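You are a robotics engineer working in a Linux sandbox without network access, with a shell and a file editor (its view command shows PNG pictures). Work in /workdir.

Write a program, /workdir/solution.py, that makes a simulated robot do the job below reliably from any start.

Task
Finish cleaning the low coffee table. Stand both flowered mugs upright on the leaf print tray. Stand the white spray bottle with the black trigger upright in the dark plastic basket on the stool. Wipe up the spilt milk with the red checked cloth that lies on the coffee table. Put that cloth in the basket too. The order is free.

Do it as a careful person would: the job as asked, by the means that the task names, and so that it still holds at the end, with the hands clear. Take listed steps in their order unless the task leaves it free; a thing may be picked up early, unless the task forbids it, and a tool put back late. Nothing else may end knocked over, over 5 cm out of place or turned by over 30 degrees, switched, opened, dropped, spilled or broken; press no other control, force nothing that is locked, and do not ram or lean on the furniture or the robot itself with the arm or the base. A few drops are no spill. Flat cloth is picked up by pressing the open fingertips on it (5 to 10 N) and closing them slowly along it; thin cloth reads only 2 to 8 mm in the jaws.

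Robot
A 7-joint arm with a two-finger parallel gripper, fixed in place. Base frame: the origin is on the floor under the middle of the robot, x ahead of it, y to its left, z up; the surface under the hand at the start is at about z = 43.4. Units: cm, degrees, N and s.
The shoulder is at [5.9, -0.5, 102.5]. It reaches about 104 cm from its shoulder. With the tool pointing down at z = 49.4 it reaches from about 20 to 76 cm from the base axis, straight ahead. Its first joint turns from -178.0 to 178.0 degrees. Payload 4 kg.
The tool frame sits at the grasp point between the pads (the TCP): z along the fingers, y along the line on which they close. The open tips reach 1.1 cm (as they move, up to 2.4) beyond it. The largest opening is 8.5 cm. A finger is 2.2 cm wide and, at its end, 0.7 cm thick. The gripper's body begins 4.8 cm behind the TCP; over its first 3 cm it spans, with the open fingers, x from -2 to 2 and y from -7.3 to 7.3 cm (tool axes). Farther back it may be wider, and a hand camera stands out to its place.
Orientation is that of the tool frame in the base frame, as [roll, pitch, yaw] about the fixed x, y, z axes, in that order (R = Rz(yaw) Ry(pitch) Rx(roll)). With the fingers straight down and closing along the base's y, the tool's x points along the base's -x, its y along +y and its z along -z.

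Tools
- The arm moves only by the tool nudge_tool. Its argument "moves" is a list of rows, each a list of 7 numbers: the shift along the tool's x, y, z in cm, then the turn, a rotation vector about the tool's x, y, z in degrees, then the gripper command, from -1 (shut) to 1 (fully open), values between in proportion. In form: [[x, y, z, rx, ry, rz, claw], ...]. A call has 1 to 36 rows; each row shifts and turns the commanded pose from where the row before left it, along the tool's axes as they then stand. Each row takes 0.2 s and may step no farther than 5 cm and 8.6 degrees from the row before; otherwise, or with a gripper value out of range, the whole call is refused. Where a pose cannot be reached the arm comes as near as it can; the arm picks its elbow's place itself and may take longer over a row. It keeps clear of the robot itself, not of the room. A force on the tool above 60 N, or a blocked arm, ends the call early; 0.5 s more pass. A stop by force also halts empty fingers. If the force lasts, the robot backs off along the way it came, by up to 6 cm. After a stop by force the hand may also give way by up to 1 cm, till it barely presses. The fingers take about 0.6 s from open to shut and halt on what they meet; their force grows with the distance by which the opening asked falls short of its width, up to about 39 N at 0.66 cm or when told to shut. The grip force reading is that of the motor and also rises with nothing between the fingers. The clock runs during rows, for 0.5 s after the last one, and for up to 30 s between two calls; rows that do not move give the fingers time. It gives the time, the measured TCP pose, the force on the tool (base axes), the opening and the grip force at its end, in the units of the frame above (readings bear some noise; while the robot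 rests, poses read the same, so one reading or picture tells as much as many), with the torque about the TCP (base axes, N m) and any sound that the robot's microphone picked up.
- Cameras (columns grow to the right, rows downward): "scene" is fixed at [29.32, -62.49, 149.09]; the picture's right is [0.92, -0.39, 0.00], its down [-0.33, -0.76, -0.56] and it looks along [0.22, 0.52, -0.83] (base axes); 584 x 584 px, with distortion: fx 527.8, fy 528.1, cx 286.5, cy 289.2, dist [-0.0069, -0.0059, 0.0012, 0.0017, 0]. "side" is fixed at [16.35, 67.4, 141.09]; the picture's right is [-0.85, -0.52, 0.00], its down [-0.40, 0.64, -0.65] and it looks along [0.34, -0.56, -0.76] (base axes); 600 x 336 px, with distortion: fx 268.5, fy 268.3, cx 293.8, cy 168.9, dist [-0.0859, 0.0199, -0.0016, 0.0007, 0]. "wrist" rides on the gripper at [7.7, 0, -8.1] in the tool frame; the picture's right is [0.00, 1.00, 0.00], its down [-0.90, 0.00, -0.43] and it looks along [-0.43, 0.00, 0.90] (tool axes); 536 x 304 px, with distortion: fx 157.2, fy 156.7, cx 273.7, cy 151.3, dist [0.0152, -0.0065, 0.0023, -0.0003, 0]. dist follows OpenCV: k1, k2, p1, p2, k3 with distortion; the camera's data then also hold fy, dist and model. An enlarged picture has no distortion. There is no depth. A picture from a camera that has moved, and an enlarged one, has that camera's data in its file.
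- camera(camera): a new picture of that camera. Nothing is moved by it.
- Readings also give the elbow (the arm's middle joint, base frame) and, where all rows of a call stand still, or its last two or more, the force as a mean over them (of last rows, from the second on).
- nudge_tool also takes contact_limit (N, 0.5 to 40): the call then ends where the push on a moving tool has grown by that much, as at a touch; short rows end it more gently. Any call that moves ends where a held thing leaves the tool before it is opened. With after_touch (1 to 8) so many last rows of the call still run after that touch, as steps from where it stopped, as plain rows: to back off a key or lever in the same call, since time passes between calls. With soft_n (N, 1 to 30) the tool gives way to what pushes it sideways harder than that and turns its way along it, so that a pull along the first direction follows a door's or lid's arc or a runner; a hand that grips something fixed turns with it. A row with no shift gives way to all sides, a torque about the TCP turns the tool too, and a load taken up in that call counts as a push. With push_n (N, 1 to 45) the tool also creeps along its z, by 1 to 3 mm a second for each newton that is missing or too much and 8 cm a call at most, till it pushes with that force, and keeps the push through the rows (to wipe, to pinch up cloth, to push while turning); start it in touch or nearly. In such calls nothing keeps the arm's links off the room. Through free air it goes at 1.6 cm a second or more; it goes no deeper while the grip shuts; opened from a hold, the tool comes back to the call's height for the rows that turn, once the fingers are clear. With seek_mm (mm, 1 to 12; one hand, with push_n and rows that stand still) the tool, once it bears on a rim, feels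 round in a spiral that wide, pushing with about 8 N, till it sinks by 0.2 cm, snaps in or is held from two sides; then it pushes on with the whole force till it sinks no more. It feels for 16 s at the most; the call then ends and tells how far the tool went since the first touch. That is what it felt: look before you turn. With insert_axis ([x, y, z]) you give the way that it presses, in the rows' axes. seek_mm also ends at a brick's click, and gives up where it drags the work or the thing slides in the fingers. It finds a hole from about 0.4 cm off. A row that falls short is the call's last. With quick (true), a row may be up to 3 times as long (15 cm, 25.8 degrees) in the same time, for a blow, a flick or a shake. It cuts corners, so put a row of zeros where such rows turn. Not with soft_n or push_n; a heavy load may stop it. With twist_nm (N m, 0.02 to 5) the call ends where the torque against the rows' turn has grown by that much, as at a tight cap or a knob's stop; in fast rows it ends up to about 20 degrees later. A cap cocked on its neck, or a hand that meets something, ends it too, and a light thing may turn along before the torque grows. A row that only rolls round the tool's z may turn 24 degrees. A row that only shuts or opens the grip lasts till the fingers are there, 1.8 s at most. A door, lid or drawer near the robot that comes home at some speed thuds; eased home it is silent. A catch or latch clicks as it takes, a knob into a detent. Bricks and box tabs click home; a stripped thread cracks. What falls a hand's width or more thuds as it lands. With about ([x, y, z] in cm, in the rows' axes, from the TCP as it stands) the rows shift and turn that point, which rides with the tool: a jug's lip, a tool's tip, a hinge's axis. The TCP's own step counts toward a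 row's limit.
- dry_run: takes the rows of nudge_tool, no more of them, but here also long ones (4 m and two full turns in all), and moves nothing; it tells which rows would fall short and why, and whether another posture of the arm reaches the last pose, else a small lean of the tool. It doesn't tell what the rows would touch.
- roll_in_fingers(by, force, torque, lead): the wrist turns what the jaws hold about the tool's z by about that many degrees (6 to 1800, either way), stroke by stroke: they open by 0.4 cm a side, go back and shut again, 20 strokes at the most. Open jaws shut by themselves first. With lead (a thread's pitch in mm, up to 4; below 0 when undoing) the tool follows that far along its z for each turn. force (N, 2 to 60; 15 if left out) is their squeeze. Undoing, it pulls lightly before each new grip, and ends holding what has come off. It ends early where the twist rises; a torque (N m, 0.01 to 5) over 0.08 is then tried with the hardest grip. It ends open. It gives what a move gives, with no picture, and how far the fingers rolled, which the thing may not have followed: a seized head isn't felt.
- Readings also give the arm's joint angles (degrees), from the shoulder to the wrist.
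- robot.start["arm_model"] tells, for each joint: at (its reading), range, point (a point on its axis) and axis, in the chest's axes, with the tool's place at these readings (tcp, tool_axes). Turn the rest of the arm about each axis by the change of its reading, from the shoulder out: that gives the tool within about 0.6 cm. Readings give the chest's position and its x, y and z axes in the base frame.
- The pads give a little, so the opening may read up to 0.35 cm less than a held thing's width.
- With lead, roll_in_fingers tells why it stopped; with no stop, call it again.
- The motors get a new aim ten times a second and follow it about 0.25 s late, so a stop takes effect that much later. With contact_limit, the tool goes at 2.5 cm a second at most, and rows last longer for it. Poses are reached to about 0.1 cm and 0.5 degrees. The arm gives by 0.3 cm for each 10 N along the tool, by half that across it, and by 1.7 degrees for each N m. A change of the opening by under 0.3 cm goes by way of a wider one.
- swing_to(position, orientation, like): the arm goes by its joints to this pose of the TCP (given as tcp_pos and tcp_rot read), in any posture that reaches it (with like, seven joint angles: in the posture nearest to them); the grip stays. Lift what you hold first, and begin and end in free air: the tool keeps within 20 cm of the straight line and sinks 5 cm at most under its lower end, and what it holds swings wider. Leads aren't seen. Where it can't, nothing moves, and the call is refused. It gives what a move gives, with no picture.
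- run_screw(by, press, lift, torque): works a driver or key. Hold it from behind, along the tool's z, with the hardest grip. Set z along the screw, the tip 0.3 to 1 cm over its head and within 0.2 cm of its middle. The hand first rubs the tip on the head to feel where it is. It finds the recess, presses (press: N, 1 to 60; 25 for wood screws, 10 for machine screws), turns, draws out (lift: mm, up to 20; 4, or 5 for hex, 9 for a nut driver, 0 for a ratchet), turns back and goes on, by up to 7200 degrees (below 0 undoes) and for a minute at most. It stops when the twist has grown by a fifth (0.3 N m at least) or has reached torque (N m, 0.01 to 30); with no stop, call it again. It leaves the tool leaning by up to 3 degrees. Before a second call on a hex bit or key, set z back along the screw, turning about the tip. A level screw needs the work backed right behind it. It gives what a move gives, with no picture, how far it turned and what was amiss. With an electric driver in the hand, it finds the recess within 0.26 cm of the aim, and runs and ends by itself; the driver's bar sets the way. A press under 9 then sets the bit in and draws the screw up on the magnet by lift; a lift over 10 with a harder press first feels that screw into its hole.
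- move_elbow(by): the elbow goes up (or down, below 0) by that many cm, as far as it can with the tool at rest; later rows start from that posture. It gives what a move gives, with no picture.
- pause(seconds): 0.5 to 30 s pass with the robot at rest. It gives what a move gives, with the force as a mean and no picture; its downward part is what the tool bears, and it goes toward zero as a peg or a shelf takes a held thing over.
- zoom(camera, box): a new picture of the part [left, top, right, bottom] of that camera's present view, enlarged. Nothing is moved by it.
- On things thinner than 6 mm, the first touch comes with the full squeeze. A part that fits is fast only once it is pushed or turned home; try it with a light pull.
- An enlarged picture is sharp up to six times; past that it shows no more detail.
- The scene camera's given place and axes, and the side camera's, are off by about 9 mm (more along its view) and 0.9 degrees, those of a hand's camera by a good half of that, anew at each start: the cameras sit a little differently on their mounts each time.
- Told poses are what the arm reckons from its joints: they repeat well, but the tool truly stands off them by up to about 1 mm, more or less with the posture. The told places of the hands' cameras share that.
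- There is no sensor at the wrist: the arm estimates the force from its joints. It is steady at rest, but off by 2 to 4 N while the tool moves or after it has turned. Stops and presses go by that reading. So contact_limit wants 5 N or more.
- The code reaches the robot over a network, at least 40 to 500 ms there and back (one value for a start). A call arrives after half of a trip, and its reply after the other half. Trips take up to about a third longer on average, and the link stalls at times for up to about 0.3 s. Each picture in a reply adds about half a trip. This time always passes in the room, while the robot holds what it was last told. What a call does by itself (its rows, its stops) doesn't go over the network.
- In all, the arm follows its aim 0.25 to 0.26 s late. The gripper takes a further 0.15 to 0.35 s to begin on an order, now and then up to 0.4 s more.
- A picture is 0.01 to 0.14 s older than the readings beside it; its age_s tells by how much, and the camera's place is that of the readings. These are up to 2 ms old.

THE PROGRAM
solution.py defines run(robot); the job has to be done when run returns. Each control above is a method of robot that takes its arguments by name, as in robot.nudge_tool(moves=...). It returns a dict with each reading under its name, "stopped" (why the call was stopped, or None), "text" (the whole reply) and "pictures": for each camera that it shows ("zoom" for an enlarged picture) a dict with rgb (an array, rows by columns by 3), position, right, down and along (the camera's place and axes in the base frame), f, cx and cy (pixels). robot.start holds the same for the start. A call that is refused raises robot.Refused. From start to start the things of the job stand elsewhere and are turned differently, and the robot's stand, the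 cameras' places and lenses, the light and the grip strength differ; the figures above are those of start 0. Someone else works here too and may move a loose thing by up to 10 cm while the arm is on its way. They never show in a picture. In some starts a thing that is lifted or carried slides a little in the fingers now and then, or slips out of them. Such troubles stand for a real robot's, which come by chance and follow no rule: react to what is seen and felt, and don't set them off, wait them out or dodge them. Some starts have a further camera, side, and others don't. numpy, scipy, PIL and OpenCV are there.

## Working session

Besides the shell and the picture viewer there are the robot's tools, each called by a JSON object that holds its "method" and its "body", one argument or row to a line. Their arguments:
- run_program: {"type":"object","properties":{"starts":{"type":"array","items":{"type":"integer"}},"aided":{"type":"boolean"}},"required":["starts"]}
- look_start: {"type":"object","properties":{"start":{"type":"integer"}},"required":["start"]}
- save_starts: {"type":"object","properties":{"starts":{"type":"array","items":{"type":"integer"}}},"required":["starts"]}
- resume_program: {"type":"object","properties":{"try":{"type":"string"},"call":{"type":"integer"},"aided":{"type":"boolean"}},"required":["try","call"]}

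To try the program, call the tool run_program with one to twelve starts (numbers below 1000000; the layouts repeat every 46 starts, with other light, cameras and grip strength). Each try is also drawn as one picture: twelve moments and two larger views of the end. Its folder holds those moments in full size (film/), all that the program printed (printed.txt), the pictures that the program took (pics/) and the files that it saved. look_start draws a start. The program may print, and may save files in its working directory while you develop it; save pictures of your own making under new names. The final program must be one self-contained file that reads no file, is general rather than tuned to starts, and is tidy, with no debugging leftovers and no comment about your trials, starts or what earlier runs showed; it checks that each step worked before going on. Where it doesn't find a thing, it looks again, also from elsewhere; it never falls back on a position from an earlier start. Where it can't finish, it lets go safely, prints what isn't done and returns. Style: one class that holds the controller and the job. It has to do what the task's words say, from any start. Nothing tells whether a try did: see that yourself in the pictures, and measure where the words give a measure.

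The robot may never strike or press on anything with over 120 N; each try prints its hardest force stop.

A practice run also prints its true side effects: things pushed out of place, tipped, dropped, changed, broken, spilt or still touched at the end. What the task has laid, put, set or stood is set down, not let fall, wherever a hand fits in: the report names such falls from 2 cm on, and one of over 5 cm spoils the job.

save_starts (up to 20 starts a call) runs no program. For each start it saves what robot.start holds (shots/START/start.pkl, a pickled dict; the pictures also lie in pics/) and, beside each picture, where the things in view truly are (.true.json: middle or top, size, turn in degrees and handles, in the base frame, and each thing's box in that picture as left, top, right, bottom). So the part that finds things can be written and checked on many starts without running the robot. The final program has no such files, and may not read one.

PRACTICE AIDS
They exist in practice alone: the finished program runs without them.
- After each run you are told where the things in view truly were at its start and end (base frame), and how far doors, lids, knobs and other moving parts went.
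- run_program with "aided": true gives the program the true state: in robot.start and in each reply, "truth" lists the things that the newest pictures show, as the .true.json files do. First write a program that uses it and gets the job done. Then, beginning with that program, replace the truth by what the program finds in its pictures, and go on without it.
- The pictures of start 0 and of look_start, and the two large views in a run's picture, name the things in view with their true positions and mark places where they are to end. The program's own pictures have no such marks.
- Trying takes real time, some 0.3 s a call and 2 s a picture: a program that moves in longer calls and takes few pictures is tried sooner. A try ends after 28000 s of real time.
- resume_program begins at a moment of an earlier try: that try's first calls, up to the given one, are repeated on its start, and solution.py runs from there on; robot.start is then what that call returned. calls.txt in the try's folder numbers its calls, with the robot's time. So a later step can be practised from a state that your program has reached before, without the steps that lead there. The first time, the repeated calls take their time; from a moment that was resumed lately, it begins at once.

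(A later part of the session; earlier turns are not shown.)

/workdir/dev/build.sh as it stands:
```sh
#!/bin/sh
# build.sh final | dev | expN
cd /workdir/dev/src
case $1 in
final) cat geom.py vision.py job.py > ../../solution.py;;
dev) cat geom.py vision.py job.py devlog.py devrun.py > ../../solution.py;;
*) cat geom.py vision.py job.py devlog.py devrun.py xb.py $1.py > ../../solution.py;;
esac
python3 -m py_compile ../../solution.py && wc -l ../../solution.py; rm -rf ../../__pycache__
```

```bash
cd /workdir/dev; cat src/vision.py; cat src/xb.py; cat src/devlog.py src/devrun.py
```

```text
# ---------------------------------------------------------------- pictures

def view_of(picture, hand, opening):
    """A picture of the hand's camera, with the part that the fingers hide marked."""
    view = SimpleNamespace(
        eye=np.array(picture["position"], float),
        axes=np.stack([picture[name] for name in ("right", "down", "along")], 1),
        focal=np.array([picture["f"], picture.get("fy", picture["f"])]),
        middle=np.array([picture["cx"], picture["cy"]]),
        lens=picture.get("dist", np.zeros(5)),
        colours=cv2.GaussianBlur(np.float32(picture["rgb"]), (0, 0), 0.6),
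        free=np.ones(picture["rgb"].shape[:2], np.float32))
    half, tip = opening / 2, 2.6 - 1.3 * (opening / FULL_OPENING) ** 2
    pad = [(1.3, half - 0.2, tip), (1.3, half + 1.0, tip), (1.3, half - 0.2, tip - 5), (1.3, half + 1.6, tip - 4)]
    link = [(2.0, half, tip - 4.2), (2.0, half + 2.6, tip - 5.4), (2.0, 0.0, -7.0), (2.0, 6.5, -8.0)]
    for part in (pad, link):
        for side in (1, -1):
            corners = np.array([(front * x, side * y, z) for x, y, z in part for front in (1, -1)])
            hide(view, hand[:3] + corners @ axes(hand).T)
    return view


def project(view, points):
    local = (np.asarray(points) - view.eye) @ view.axes
    depth = np.maximum(local[..., 2], 0.05 * norm(local))
    x, y = local[..., 0] / depth, local[..., 1] / depth
    k1, k2, p1, p2, k3 = view.lens
    square = np.minimum(x * x + y * y, 4.0)
    scale = 1 + square * (k1 + square * (k2 + square * k3)) + 2 * (p1 * y + p2 * x)
    return np.stack([x * scale + p2 * square, y * scale + p1 * square], -1) * view.focal + view.middle


def hide(view, corners):
    """Mark what lies behind a convex body as unseen."""
    cv2.fillConvexPoly(view.free, cv2.convexHull(np.int32(project(view, corners).round())), 0.0)


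def sample(view, points):
    """Colours at a two-dimensional array of points, and which of these are seen."""
    pixels = np.float32(project(view, points))
    colours = cv2.remap(view.colours, pixels, None, cv2.INTER_LINEAR, borderMode=cv2.BORDER_REPLICATE)
    return colours, cv2.remap(view.free, pixels, None, cv2.INTER_LINEAR) > 0.99


def cells_round(centre, reach, step):
    ticks = step * np.arange(-int(reach / step), int(reach / step) + 1)
    return np.stack(np.meshgrid(centre[0] + ticks, centre[1] + ticks, indexing="ij"), -1)


def mean_of(views, cells, z, measure):
    """A measure of the colours on a level plane, averaged over views, the steepest counting most."""
    points = at_height(cells, z)
    total, weights = 0.0, 0.02
    for view in views:
        colours, seen = sample(view, points)
        weight = cv2.erode(np.uint8(seen), np.ones((5, 5))) * ((view.eye[2] - z) / norm(points - view.eye)) ** 4
        total, weights = total + np.atleast_3d(measure(colours)) * weight[..., None], weights + weight
    return np.float32(total / weights[..., None]).squeeze()


def darkest(views, cells, z):
    """The darkest colour that views show at each cell, which leaves out glare, and how many see it."""
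    points = at_height(cells, z)
    colours, seen = map(np.array, zip(*(sample(view, points) for view in views)))
    seen &= np.array([norm(cells - view.eye[:2]) < 1.6 * (view.eye[2] - z) for view in views])
    choice = np.where(seen, colours[..., 2], np.inf).argmin(0)
    return np.take_along_axis(colours, choice[None, ..., None], 0)[0], seen.sum(0)


def patches(mask):
    """The connected parts of a mask, the largest first."""
    labels, count = ndimage.label(mask)
    return sorted((labels == k + 1 for k in range(count)), key=np.sum, reverse=True)


# ---------------------------------------------------------------- colours

def warmth(colours):
    return np.log((colours[..., 0] + 6.0) / (colours[..., 2] + 6.0))


def redness(colours):
    """High for the cloth, wet or dry, and low for wood, whether or not it shines."""
    return np.log(colours + 8.0) @ np.float32([1.0, -1.55, 0.55])


def is_white(colours):
    return (colours[..., 2] > 85) & (warmth(colours) < 0.09)


def is_black(colours):
    return (colours.max(-1) < 60) & (abs(colours[..., 0] - colours[..., 2]) < 13)


def is_wood(colours):
    return (warmth(colours) > 0.45) & (colours[..., 0] > 24)


def is_cloth(colours):
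    return (redness(colours) > 0.17) & (colours[..., 0] > 1.2 * colours[..., 1] + 5) & (warmth(colours) < 1.0)


def colour_gains(views):
    """Gains that bring the floor, the commonest pale thing in sight, to its proper colour."""
    colours = np.concatenate([view.colours[::3, ::3].reshape(-1, 3) for view in views])
    level = np.percentile(colours[:, 1], 90)
    pale = colours[colours[:, 1] > 0.6 * level]
    return np.float32(FLOOR_COLOUR / np.median(pale / pale[:, 1:2], 0) / level)


# ---------------------------------------------------------------- finding things

def find_table(views):
    """The rectangle round the large stretches of wood."""
    cells = cells_round((45.0, 0.0), 100.0, 0.5)
    wood = mean_of(views, cells, TABLE_Z, lambda colours: is_wood(cv2.blur(colours, (3, 3)))) > 0.5
    wood = ndimage.binary_opening(wood, np.ones((5, 5)))
    parts = patches(ndimage.maximum_filter(wood, 21))
    if not parts or (wood & parts[0]).sum() < 6000:
        return None
    centre, size, yaw = cv2.minAreaRect(np.float32(cells[wood & parts[0]]))
    return SimpleNamespace(xy=np.array(centre), yaw=yaw, half=np.array(size) / 2)


def edge_directions(colours):
    """Directions in which a picture gets paler; short where it hardly does."""
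    slope = np.stack(np.gradient(cv2.GaussianBlur(np.log(colours[..., 2] + 12), (0, 0), 1.0)), -1)
    return slope / (norm(slope)[..., None] + 0.08)


def box_scores(views, kind, z, cells, step, yaws):
    """How well the tray or the basket fits at each cell, and at which of these turns."""
    shape = SHAPES[kind]
    field = mean_of(views, cells, z + shape.rise, edge_directions)
    points, normals = rounded_box(*shape.box, step / 2)
    half = int(norm(points).max() / step) + 1
    scores = []
    for yaw in yaws:
        kernel = np.zeros((2 * half + 1, 2 * half + 1, 2), np.float32)
        rows, columns = np.int32((turned(points, yaw) / step).round() + half).T
        np.add.at(kernel, (rows, columns), -shape.contrast * turned(normals, yaw) / len(points))
        scores.append(sum(cv2.filter2D(field[..., k], -1, kernel[..., k]) for k in (0, 1)))
    filling = mean_of(views, cells, z + shape.rise, is_white if shape.contrast > 0 else is_black)
    filling = ndimage.uniform_filter(filling, int(2 * shape.box[1] / step))
    return np.max(scores, 0) * np.minimum(filling / shape.filled, 1.0), yaws[np.argmax(scores, 0)]


def mug_scores(views, z, cells, step):
    """How well a thin bright ring of a mug's size fits round each cell."""
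    def ring(colours):
        shade = cv2.GaussianBlur(colours[..., 1], (0, 0), 0.12 / step)
        total = 0.0
        for way in unit(np.arange(0, 360, 15)):
            inner, rim, outer = (np.roll(shade, -np.int32((way * (MUG_RADIUS + out) / step).round()), (0, 1))
                                 for out in (-0.95, -0.2, 0.55))
            total = total + ((rim - np.maximum(inner, outer)) / 16).clip(-0.3, 1.0) / 24
        return ndimage.maximum_filter(total, 3) * 0.9 + total * 0.1
    return mean_of(views, cells, z + MUG_HEIGHT, ring)


def bottle_scores(views, z, cells, step):
    """How well a white body under a black head fits at each cell."""
    levels = [(2.0, is_white, 6.0), (9.0, is_white, 6.0), (16.5, is_black, 2.5), (19.5, is_black, 1.5)]
    shares = [ndimage.uniform_filter(mean_of(views, cells, z + rise, colour), int(size / step))
              for rise, colour, size in levels]
    return np.sqrt(np.prod(shares, 0).clip(0))


def candidates(views, kind, z, centre, reach, count=1, yaws=np.arange(0.0, 180.0, 3.0)):
    """The places round a centre at which a thing standing at height z fits best."""
    shape = SHAPES[kind]
    step, apart = (shape.step, 1.5 * shape.box[1]) if reach > 30 else (shape.step / 2, 0.6 * shape.box[1])
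    cells = cells_round(centre, reach + shape.box[0] + 1, step)
    if kind in ("tray", "basket"):
        scores, yaws = box_scores(views, kind, z, cells, step, yaws)
    else:
        scores = (mug_scores if kind == "mug" else bottle_scores)(views, z, cells, step)
        yaws = np.zeros_like(scores)
    scores, found = np.where(norm(cells - centre) <= reach, scores, -1.0), []
    for _ in range(count):
        at = np.unravel_index(scores.argmax(), scores.shape)
        found.append(SimpleNamespace(kind=kind, xy=cells[at], yaw=yaws[at], z=z, score=scores[at]))
        scores[norm(cells - cells[at]) < apart] = -1.0
    return found


def outline(thing, eye):
    """Points and outward normals of the edge that a thing shows to an eye above it."""
    shape = SHAPES[thing.kind]
    points, normals = (turned(part, thing.yaw) for part in rounded_box(*shape.box, 0.2 + shape.box[0] / 40))
    points = at_height(thing.xy + points - (thing.kind == "basket") * BASKET_LIP * normals, thing.z + shape.rise)
    if thing.kind == "bottle":
        foot = at_height(thing.xy + BOTTLE_RADIUS * normals, thing.z + 1.0)
        upper, lower = (((p - eye)[:, :2] * normals).sum(1) / (eye[2] - p[:, 2]) for p in (points, foot))
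        points = np.where((lower > upper)[:, None], foot, points)
    return points, normals


def edges_near(view, thing, reach):
    """The outline in a view: points, normals, how far out the edge shows, and where it is clear."""
    points, normals = outline(thing, view.eye)
    offsets = np.linspace(-reach, reach, 61)
    colours, seen = sample(view, points[:, None] + offsets[:, None] * at_height(normals, 0.0)[:, None])
    shade = np.sqrt(colours[..., 1])
    if thing.kind == "basket":  # only the first step from the black wall to the lip counts
        shade = np.minimum.accumulate(shade[:, ::-1], axis=1)[:, ::-1]
        shade = np.minimum(shade, shade[:, :1] + 1.3)
    fall = -SHAPES[thing.kind].contrast * ndimage.gaussian_filter1d(shade, 3.0, order=1)
    best = (fall * (1 - 0.5 * (offsets / reach) ** 2)).argmax(1)
    seen = seen.all(1)
    return points[seen], normals[seen], offsets[best][seen], fall.max(1)[seen] > 0.05


def fitted(thing, views, first_reaches=()):
    """The thing, moved onto the edges, with how much larger it looks and the share of its
    outline that is borne out: in all, and along the weaker of its two axes."""
    for reach in (*first_reaches, 0.9, 0.6, 0.5):
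        points, normals, offsets, clear = map(np.concatenate, zip(*(edges_near(v, thing, reach) for v in views)))
        if clear.sum() < 12:
            return changed(thing, support=0.0, weaker_support=0.0, growth=0.0)
        lever = (turned(points[:, :2] - thing.xy, 90) * normals).sum(1)
        slopes, shift = np.c_[normals, np.radians(lever), np.ones(len(lever))], np.zeros(4)
        for tolerance in reach * np.array([1.0, 0.5, 0.3, 0.2, 0.2]):
            weighted = slopes.T * clear / (1 + ((offsets - slopes @ shift) / tolerance) ** 2) ** 2
            shift = np.linalg.solve(weighted @ slopes + np.diag([0.05, 0.05, 0.01, 2.0]), weighted @ offsets)
        borne_out = clear & (abs(offsets - slopes @ shift) < 0.3 * reach)
        facing = turned(normals, -thing.yaw) ** 2
        thing = changed(thing, xy=thing.xy + shift[:2], yaw=thing.yaw + shift[2], growth=shift[3],
                        support=borne_out.mean(), weaker_support=(borne_out @ facing / (facing.sum(0) + 2)).min())
    return thing


def camera_shift(views, mug):
    """How far the camera sits off its told place, in its own axes, from views of one mug's
    rim from different sides; None if they don't agree."""
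    rows, sides = [], []
    for view in views:
        rim = fitted(candidates([view], "mug", mug.z, mug.xy, 4.0)[0], [view])
        if rim.support < 0.6:
            return None
        sight = at_height(rim.xy, mug.z + MUG_HEIGHT) - view.eye
        rows.append(np.c_[np.eye(3)[:, :2], -view.axes])
        sides.append(view.eye + sight * MUG_RADIUS / (MUG_RADIUS + rim.growth) - UP * (mug.z + MUG_HEIGHT))
    rows, sides = np.vstack(rows), np.concatenate(sides)
    solution = np.linalg.lstsq(rows, sides, rcond=None)[0]
    return solution[2:] if abs(rows @ solution - sides).max() < 0.35 else None


def handle_direction(views, mug):
    """The direction in which a cream-coloured bar stands out from the rim."""
    angles = np.arange(0.0, 360.0, 2.0)
    scores = 0.0
    for view in views:
        strips = []
        for across in (-1.15, 0.0, 1.15):
            bar = np.array([(out, across, rise) for out, rise in ((4.6, 7.4), (5.2, 7.5), (5.8, 7.4), (6.4, 7.0), (6.9, 6.2))])
            points = np.array([at_height(mug.xy + turned(bar[:, :2], a), mug.z + bar[:, 2]) for a in angles])
            colours, seen = sample(view, points)
            strips.append(colours @ [-1.2, 3.4, -1.2])
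        scores = scores + ((strips[1] - np.maximum(strips[0], strips[2])).clip(-20, 60) * seen).mean(1)
    return angles[ndimage.gaussian_filter1d(scores, 2.0, mode="wrap").argmax()]


def nozzle_direction(views, bottle):
    """The direction in which the longer end of the bottle's dark head points."""
    angles = np.arange(0.0, 360.0, 1.0)
    scores = 0.0
    for view in views:
        strips = []
        for across in (-1.5, -0.6, 0.6, 1.5):
            bar = np.array([(out, across) for out in np.arange(-3.0, 6.1, 0.3)])
            colours, seen = sample(view, at_height([bottle.xy + turned(bar, a) for a in angles], bottle.z + 20.6))
            red, green, blue = np.moveaxis(colours, -1, 0)
            strips.append(((110 - green) / 40).clip(0, 1) * ((16 - red + blue) / 12).clip(0, 1) * seen)
        scores = scores + (strips[1] + strips[2] - 0.7 * (strips[0] + strips[3])).mean(1)
    return angles[ndimage.gaussian_filter1d(scores, 3.0, mode="wrap").argmax()]


def sightings(views, known, reach):
    """The upright things like a known one that close views show near its place, the clearest first."""
    kind, found = known.kind, []
    least_score, least_support = (0.45, 0.66) if kind == "mug" else (0.1, 0.45)
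    yaws = known.yaw + np.arange(-48.0, 49.0, 3.0)
    for thing in candidates(views, kind, known.z, known.xy, reach, 12 if kind == "bottle" else 4, yaws):
        if thing.score < least_score:
            break
        thing = fitted(thing, views, {"bottle": (2.0, 1.2), "basket": (1.5,)}.get(kind, ()))
        if thing.support > least_support and abs(thing.growth) < (0.25 if kind in ("mug", "bottle") else 0.6):
            if kind in ("mug", "bottle"):
                thing.yaw = (handle_direction if kind == "mug" else nozzle_direction)(views, thing)
            found.append(thing)
    return sorted(found, key=lambda thing: -thing.support - (kind != "bottle") * 2 * thing.score)


def has_moved(thing, before):
    turn = abs(wrap(2 * (thing.yaw - before.yaw))) / 2 if thing.kind in ("tray", "basket") else 0.0
    return norm(thing.xy - before.xy) > (1.4 if thing.kind == "basket" else 0.7) or turn > 6


def glaze_and_flowers(view, centre):
    """A view in three layers: how much a pixel looks like a mug's glaze, how much like its
    flowered wall, and how bright it is."""
    red, green, blue = np.moveaxis(view.colours, -1, 0)
    glaze = (green > 45) & (green > 0.9 * red) & (green < 1.4 * blue)
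    glaze &= (green > 1.02 * blue) | (green > 0.97 * green.max())
    size = 0.4 * view.focal[0] / norm(view.eye - at_height(centre, TABLE_Z))
    flowers = np.prod([(cv2.GaussianBlur(np.float32(mask), (0, 0), size) / share).clip(0, 1)
                       for mask, share in ((redness(view.colours) > 0.2, 0.12), (glaze, 0.4))], 0)
    glaze = cv2.GaussianBlur(np.float32(glaze), (0, 0), size / 2)
    return changed(view, colours=np.dstack([glaze - 0.5, flowers - 0.4, np.log(green + 8)]))


def most_flowers(views, centre, reach, others):
    """The most flowery place round a centre, apart from the other mugs; the centre if there is none."""
    views, cells = [glaze_and_flowers(view, centre) for view in views], cells_round(centre, reach, 0.5)
    flowers = ndimage.uniform_filter(mean_of(views, cells, TABLE_Z + 6, lambda layers: layers[..., 1] + 0.4), 11)
    for other in others:
        flowers[norm(cells - other.xy) < 6] = 0.0
    return cells.reshape(-1, 2)[flowers.argmax()] if flowers.max() > 0.1 else centre


def mug_fit(view, middles, tops):
    """How well mugs with these middles and axes fit a layered view: by their flowered wall
    and plain ends, and by the bright lip that tells the mouth from the foot."""
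    sights = (view.eye - middles) / norm(view.eye - middles)[:, None]
    across, circle = np.cross(tops, sights), unit(np.arange(0, 360, 20))
    wall, mouth = norm(across), (tops * sights).sum(1)
    normals = circle @ np.stack([across, np.cross(across, tops)], 1) / wall[:, None, None]

    def ring(rise, radius):
        layers, seen = sample(view, (middles + (rise - MUG_HEIGHT / 2) * tops)[:, None] + radius * normals)
        return np.moveaxis(layers, -1, 0) * seen

    body = lip = 0.0
    for rise in np.linspace(0.8, 7.4, 6):
        radius = 3.2 + 0.06 * rise
        edge = ring(rise, radius - 0.3)[0] - ring(rise, radius + 0.4)[0]
        body += wall * ((ring(rise, radius)[1] * circle[:, 1].clip(0)).mean(1) + 0.15 * edge[:, [0, 9]].mean(1))
    for sense, rise, radius in ((1, MUG_HEIGHT, 3.5), (-1, 0.0, 3.0)):
        glaze, flowers, shade = np.stack([ring(rise, radius + out) for out in np.linspace(-1.6, 0.4, 6)], 1)
        facing = (sense * mouth).clip(0)
        body += facing * (glaze - flowers - 0.4)[:5].mean((0, 2))
        lip += sense * facing * ((shade[3:].max(0) - shade[:3].min(0))[:, 10:].clip(-0.1, 0.2).mean(1) - 0.03)
    return body, lip


def mug_pose(views, spot):
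    """The middle and the axis of a mug that leans or lies at a spot; None if none fits."""
    views = [glaze_and_flowers(view, spot) for view in views]
    chance, found = np.random.default_rng(0), []
    for axis in (UP, *at_height(unit(np.arange(0, 360, 45)), 0.2)):
        best, spread = np.r_[spot, TABLE_Z + 4.2, axis], np.array([2.2, 2.2, 0.8, 0.35, 0.35, 0.35])
        for _ in range(16):
            poses = best + spread * chance.normal(size=(200, 6))
            poses[:, 2] = poses[:, 2].clip(TABLE_Z + 3.4)
            poses[:, 3:] /= norm(poses[:, 3:])[:, None]
            body, lip = np.mean([mug_fit(view, poses[:, :3], poses[:, 3:]) for view in views], 0)
            kept = poses[body.argsort()[-20:]]
            best, spread = kept.mean(0), 0.4 * spread + 0.6 * kept.std(0)
        found.append(SimpleNamespace(middle=best[:3], axis=best[3:] / norm(best[3:]), score=body.max() + lip.mean()))
    mug = max(found, key=lambda mug: mug.score)
    return mug if mug.score > 0.45 else None


def cloth_cells(views, cells, z):
    """Which cells of a level plane show the checked cloth."""
    shares = mean_of(views, cells, z, lambda colours: is_cloth(cv2.GaussianBlur(colours, (0, 0), 1.2)))
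    return ndimage.binary_opening(cv2.blur(shares, (5, 5)) > 0.45, np.ones((3, 3)))


def find_cloth(views, centre, reach, z=TABLE_Z + 0.3, least_area=35.0):
    """The cloth as it lies: its middle, the points it covers, and how far each is from its hem."""
    cells = cells_round(centre, reach, 0.4)
    parts = patches(cloth_cells(views, cells, z))
    if not parts or parts[0].sum() * 0.4 ** 2 < least_area:
        return None
    mask = ndimage.binary_fill_holes(parts[0])
    depth = 0.4 * ndimage.distance_transform_edt(mask)
    return SimpleNamespace(kind="cloth", xy=cells[mask].mean(0), yaw=0.0, points=cells[mask], depth=depth[mask])


def find_milk(views, centre, reach, table, things):
    """The points of the table that two or more views all show white, where none of the things stands."""
    step = 0.4 if reach > 30 else 0.15
    cells = cells_round(centre, reach, step)
    colours, count = darkest(views, cells, TABLE_Z + 0.1)
    mask = is_white(colours) & (count > 1) & (inset(cells, table, table.half) > 1.0)
    for thing in things:
        mask &= inset(cells, thing, SHAPES[thing.kind].box) < -2.0
    points = cells[ndimage.binary_opening(mask, np.ones((3, 3)))]
    return SimpleNamespace(kind="milk", points=points, area=len(points) * step ** 2)


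def find_spill(views, table, things):
    """The place on the whole table with the most milk round it."""
    milk = find_milk(views, table.xy, 65, table, things)
    if milk.area < 5:
        return None
    middle = max(milk.points, key=lambda point: (norm(milk.points - point) < 4).sum())
    return changed(milk, xy=middle, points=milk.points[norm(milk.points - middle) < 7])

KEYS={(29.32, -62.49, 149.09): 0, (130.4, -64.01, 162.54): 46, (2.86, -78.28, 119.27): 92, (-4.71, -92.66, 145.93): 3, (8.72, -151.46, 139.02): 49, (52.18, -119.36, 124.01): 95, (100.53, -74.38, 120.72): 20, (20.37, 67.67, 140.57): 66, (7.06, -65.35, 127.52): 112, (135.76, 40.52, 120.2): 23, (38.68, -53.09, 146.42): 69, (19.97, 65.1, 145.37): 115, (10.94, 43.73, 137.11): 24, (63.66, -52.9, 138.63): 70, (41.49, -55.87, 133.06): 116}
class Base(Dev):
    def begin(s):
        s.no=KEYS.get(tuple(np.round(s.cams['scene']['position'],2).tolist()),138);s.var=s.no//46
        J=s.robot.start['truth'];s.robot.D[-1]['truth']=J;T=s.truth()
        cl=[t for t in J if t['name']=='checked cloth'][0];oc=np.array(cl['own_corners'])[:,:2];s.c0=np.array(cl['centre'][:2])
        u=oc[0]+oc[1]-oc[2]-oc[3];u/=norm(u);s.u=u;s.v=turned(u,90)
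        s.mugs=sorted([t for t in T if t.kind=='mug'],key=lambda m:norm(m.xy-s.c0));s.m=s.mugs[0]
        s.bottle=next((t for t in T if t.kind=='bottle'),None)
        for t in s.standing(): t.z=TABLE_Z
        s.swing_out()
    def swing(s,h,like):
        s.reading=s.robot.swing_to(position=h[:3].tolist(),like=like,orientation=Rotation.from_matrix(axes(h)).as_euler('xyz',degrees=True).tolist());s.aim=h
    def cl(s,cam='scene'):
        o=s.robot.camera(camera=cam);c=[t for t in o['truth'] if t['name']=='checked cloth'];return c[0] if c else None
    def views(s,P,r=12): s.peek(P,r);s.peek(P,r,'side')
def run(robot):
    spy=Spy(robot)
    try: Exp(spy).work()
    finally: spy.close()
def tableof(s):
    s.table=SimpleNamespace(xy=s.c0-1*s.u-44*s.v,yaw=bearing(s.v),half=np.array([60.,30.]))
    s.spill=SimpleNamespace(xy=s.c0+22*s.u-4*s.v)
    s.cloth=SimpleNamespace(kind='cloth',xy=s.c0)
    s.gains=colour_gains([s.look()])
import warnings;warnings.filterwarnings('ignore')
def run(robot):
    spy=Spy(robot)
    try: Exp(spy).work()
    except Exception as e:
        import traceback;traceback.print_exc(file=spy.f);print('EXC',repr(e)[:150],globals().get('O'))
    finally: spy.close()

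import pickle, sys as _sys, time as _time
class Spy:
    def __init__(s, robot):
        s._r = robot; s.start = robot.start; s.Refused = robot.Refused
        s.f = open('log.txt', 'w'); s.D = []; s.last = robot.start; s.n = 0; s.seen = {}
        for c, p in robot.start.get('pictures', {}).items(): s.keep('start_' + c, p, robot.start, c)
    def keep(s, tag, p, o, cam):
        s.D.append(dict(n=s.n, tag=tag, cam=cam, pic=dict(p), reading={k: v for k, v in s.last.items() if k not in ('pictures', 'truth')}, truth=o.get('truth')))
    def note(s, *a):
        print('   #', *a, file=s.f, flush=True)
    def __getattr__(s, name):
        def call(**kw):
            fr = _sys._getframe(1); st = []
            while fr and fr.f_code.co_name != 'run':
                st.append(fr.f_code.co_name); fr = fr.f_back
            tag = '/'.join(st[::-1])
            try: o = getattr(s._r, name)(**kw)
            except s.Refused as e:
                print('REFUSED', name, tag, e, file=s.f, flush=True); raise
            s.n += 1
            opt = {k: v for k, v in kw.items() if k not in ('moves', 'position', 'orientation', 'like')}
            if 'tcp_pos' in o and name != 'camera':
                s.last = o
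                known = ('time', 'tcp_', 'force', 'moment', 'gripper_', 'joint', 'elbow', 'chest')
                extra = [l for l in o['text'].split('\n') if not l.startswith(known)]
                print(s.n, tag, len(kw.get('moves', [])), opt or '', 't', o['time'], o['tcp_pos'], o['tcp_rot'], 'F', o['force'], 'w', o['gripper_width'], o['gripper_force'], 'j', [round(j) for j in o['joint angles']], '|'.join(extra), file=s.f, flush=True)
            else:
                print(s.n, tag, name, opt, o['text'][:200] if name == 'dry_run' else '', file=s.f, flush=True)
            for c, p in o.get('pictures', {}).items(): s.keep(tag, p, o, kw.get('camera', c))
            return o
        return call
    def close(s):
        pickle.dump(s.D, open('data.pkl', 'wb'))

class Dev(TableCleaner):
    """adds logging of the truth and outside pictures; behaviour is the same"""
    def __init__(s, robot):
        s.cams = robot.start.get('pictures', {}); s.T = {}
        super().__init__(robot)
    def peek(s, P, rad, cam='scene'):
        if cam not in s.cams: return
        c=s.cams[cam];d=np.array(P)-c['position'];z=d@c['along']
        u=np.array([c['f']*(d@c['right'])/z+c['cx'],c['f']*(d@c['down'])/z+c['cy']]);r=rad*c['f']/z;H,W=c['rgb'].shape[:2]
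        try: s.robot.zoom(camera=cam,box=[int(max(0,u[0]-r)),int(max(0,u[1]-r)),int(min(W,u[0]+r)),int(min(H,u[1]+r))])
        except s.robot.Refused: pass
    def truth(s):
        out=[]
        for t in (s.robot.D[-1]['truth'] or []):
            k={'flowered mug':'mug','spray bottle':'bottle','leaf print tray':'tray','plastic basket':'basket','checked cloth':'cloth'}.get(t['name'])
            if not k: continue
            th=SimpleNamespace(kind=k,xy=np.array(t.get('centre',t.get('top')))[:2],yaw=t.get('yaw',0)+{'bottle':180,'basket':90}.get(k,0),z=t.get('foot_top_z',[43.4])[0],tilt=t.get('tilt',0))
            if k=='mug': th.xy=th.xy-1.95*unit(th.yaw)
            out.append(th)
        return out
    def look(s,*a):
        v=s.lastview=super().look(*a)
        T=s.truth()
        if T: s.robot.note('truth',' '.join('%s(%.1f %.1f %.1f y%d t%d)'%(t.kind[:3],*t.xy,t.z,t.yaw,t.tilt) for t in T))
        return v
    def recognise(s,thing,view,*a):
        b=thing.xy.copy();ok=super().recognise(thing,view,*a)
        T=[t for t in s.truth() if t.kind==thing.kind];e=''
        if T:
            t=min(T,key=lambda t:norm(t.xy-thing.xy));k=1 if thing.kind in('mug','bottle') else 2
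            e='ERR %.2f %.0f'%(norm(t.xy-thing.xy),wrap(k*(thing.yaw-t.yaw))/k)
        s.robot.note('SEE',thing.kind,ok,thing.xy.round(1),round(thing.yaw),'moved %.1f'%norm(thing.xy-b),'score %.2f sup %.2f g %.2f'%(thing.score,getattr(thing,'support',0),getattr(thing,'growth',0)),'held' if s.load else '',e)
        s.robot.D[-1].update(gains=s.gains,shift=s.camera_shift.copy(),thing=changed(thing),prior=b)
        return ok
    def best_of(s,options,way):
        h=super().best_of(options,way);c=[c for c,x in options if x is h][0]
        s.robot.note('best',round(c,1),'of',round(min(c for c,x in options),1),h.round(1));return h
    def calibrate(s,m):
        ok=super().calibrate(m);s.robot.note('CAL',ok,s.camera_shift.round(2),s.gains.round(2));return ok
    def milk_left(s):
        m=super().milk_left();s.robot.note('MILK',round(m.area,2));s.robot.D[-1].update(gains=s.gains,shift=s.camera_shift.copy(),spill=s.spill,table=s.table,things=[changed(t) for t in s.standing()]);return m
    def touch_down(s,z):
        r=super().touch_down(z);s.robot.note('TOUCH',s.load.thing.kind if s.load else '',round(s.aim[2]-z,2));return r
    def glance(s,t):
        r=super().glance(t);v=s.lastview;f=fitted(t,[v])
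        T=[x for x in s.truth() if x.kind==t.kind];e=''
        if T: e='ERR %.2f'%min(norm(x.xy-f.xy) for x in T)
        s.robot.note('GLANCE',t.kind,bool(r),'sup %.2f shift %.2f turn %.1f g %.2f'%(f.support,norm(f.xy-t.xy),f.yaw-t.yaw,f.growth),e)
        s.robot.D[-1].update(gains=s.gains,shift=s.camera_shift.copy(),thing=changed(t),prior=t.xy)
        return r
    def cloth_is_stowed(s):
        r=super().cloth_is_stowed();s.robot.note('STOWED',r);return r
    def steps(s):
        s.robot.note('TIE',s.tie,'mugs touch',[s.touches_cloth(m) for m in s.mugs]);return super().steps()
    def let_go(s):
        s.robot.note('TROUBLE',_sys.exc_info()[1]);super().let_go()
    def release(s,*a):
        if s.load.thing.kind!='mug': s.peek(s.aim[:3]-[0,0,8],20)
        super().release(*a)
def run(robot):
    spy=Spy(robot)
    try: Dev(spy).work()
    finally: spy.close()
```

```bash
cd /workdir/dev; sh build.sh dev; cp ../solution.py sol_032.py; cat src/exp5.py; cat src/exp15.py
```

```text
1493 ../../solution.py
class Exp(Base):
    def work(s):
        s.begin();th=s.pick();A=s.st();O=[]
        def log(): O.append((s.st()-A).round(1).tolist());s.peek('scene',np.r_[s.c0,45],30)
        obs=s.others(None)
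        c=s.c0+4*s.d
        if th.kind=='mug':
            sg=-np.sign((th.xy-s.c0)@s.u-5);d=(s.v*.75+s.u*sg*.66)
        else: d=s.u
        b=th.xy+12.5*d
        h=min((pose([*c,50],hd) for hd in range(0,360,15)),key=lambda h:strain(h)+crowding(clearance(pose([*b,46],h[3]),0,obs)-1)+crowding(clearance(raised(h,45),8.5,obs)-1))
        s.travel(raised(h,56),72);s.follow([raised(h,47)],10);s.follow([raised(h,44.3)],2,contact_limit=7)
        w=s.grip(0,12,push_n=8);s.aim=s.measured()
        s.follow([raised(h,47),pose([*b,47],h[3])],6);log()
        st=axes(s.aim).T@np.r_[d,0]
        s.reading=s.robot.nudge_tool(moves=[[*(st*k).tolist(),0,0,0,-1] for k in(14.9,10)],quick=True);s.aim=s.measured();log()
        print(th.kind,w,s.reading['gripper_width'],s.reading['stopped'],O)
O=[]
class Exp(Base):
    def at(s,M,r):
        h=pose([*from_polar(52+31*np.sin(np.radians(M)),s.a),s.wz-31*np.cos(np.radians(M))],s.a,M)
        return pose_of(h[:3],axes(h)@Rotation.from_euler('z',r,degrees=True).as_matrix())
    def path(s,*stops):
        rows=[]
        for M,r in stops:
            if M is None:
                n=max(1,int(np.ceil(abs(r-s.r)/22)));rows+=[[0,0,0,0,0,float(r-s.r)/n,-1]]*n;s.r=r
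            else:
                n=int(np.hypot(M-s.M,r-s.r)/8)+1
                rows+=s.rows([s.at(*q) for q in np.linspace((s.M,s.r),(M,r),n+1)]);s.M,s.r=M,r
        s.send(rows)
    def shake(s,d):
        d=list(d@axes(s.at(s.M,s.r)))
        s.send([[*(k*x for x in d),0,0,0,-1] for k in [1,-1,-1,1]*3],quick=True)
    def work(s):
        s.begin();m=s.m;obs=s.obstacles(but=m);R=np.random.default_rng(2);U=R.uniform
        hs=[pose([*m.xy,49.1],m.yaw-r,0) for r in(-55,-30,0,30,55,125,235,150,180,210)]
        h=min(hs,key=lambda h:(abs(twist(h))>142)*99+crowding(clearance(h,8.5,obs))+10*unit(h[3])@s.v)
        s.travel(raised(h,58));s.follow([h],6);s.grip(6.9,3);s.grip(0)
        s.follow([raised(h,84)],12);s.a=polar(h)[1];s.wz=112;s.M=70;s.r=0
        s.follow([pose([*from_polar(60,s.a),88],s.a,30),s.at(70,0)],20)
        cam=None;k=0
        while s.reading['time']<260:
            g=R.choice([1,-1]);k+=1
            hi=90 if s.no%46==20 else 150
            if s.var==1: s.path((None,g*U(20,165)),(U(20,hi),g*U(20,165)),(None,-g*U(20,165)),(U(20,hi),-g*U(20,165)))
            if s.var==0:
                q=1 if hi>90 and k%2 else -1
                s.path((90+20*q,s.r),(None,g*165),(None,-g*165),(None,g*165),(None,-g*U(0,90)),(90+60*q,0),(None,g*120),(None,-g*120),(None,0))
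            if s.var==2:
                for q in (g,-g):
                    s.path((U(20,hi),s.r),(None,q*U(20,165)));s.shake(np.r_[8*unit(s.a+U(-90,90)),U(-5,5)])
            s.path((None,0))
            s.aim=s.measured();s.send(s.rows([s.aim,s.at(s.M,0)]))
            c=cam and s.cl(cam)
            for cc in('scene','side','wrist'):
                if not c and (cc in s.cams): c=s.cl(cc);cam=cc
            z=s.reading['tcp_pos'][2]
            s.look()
            if not c or c['top_z']<z-20: print(s.no,'FREE' if c else 'GONE',k,s.reading['time']);s.look();return
        s.path((88,0),(None,100));s.views(np.array(s.reading['tcp_pos'])+np.r_[3*unit(s.a),0],9);s.path((None,-100));s.views(np.array(s.reading['tcp_pos'])+np.r_[3*unit(s.a),0],9)
        print(s.no,'stuck',k,s.reading['gripper_width'])
```

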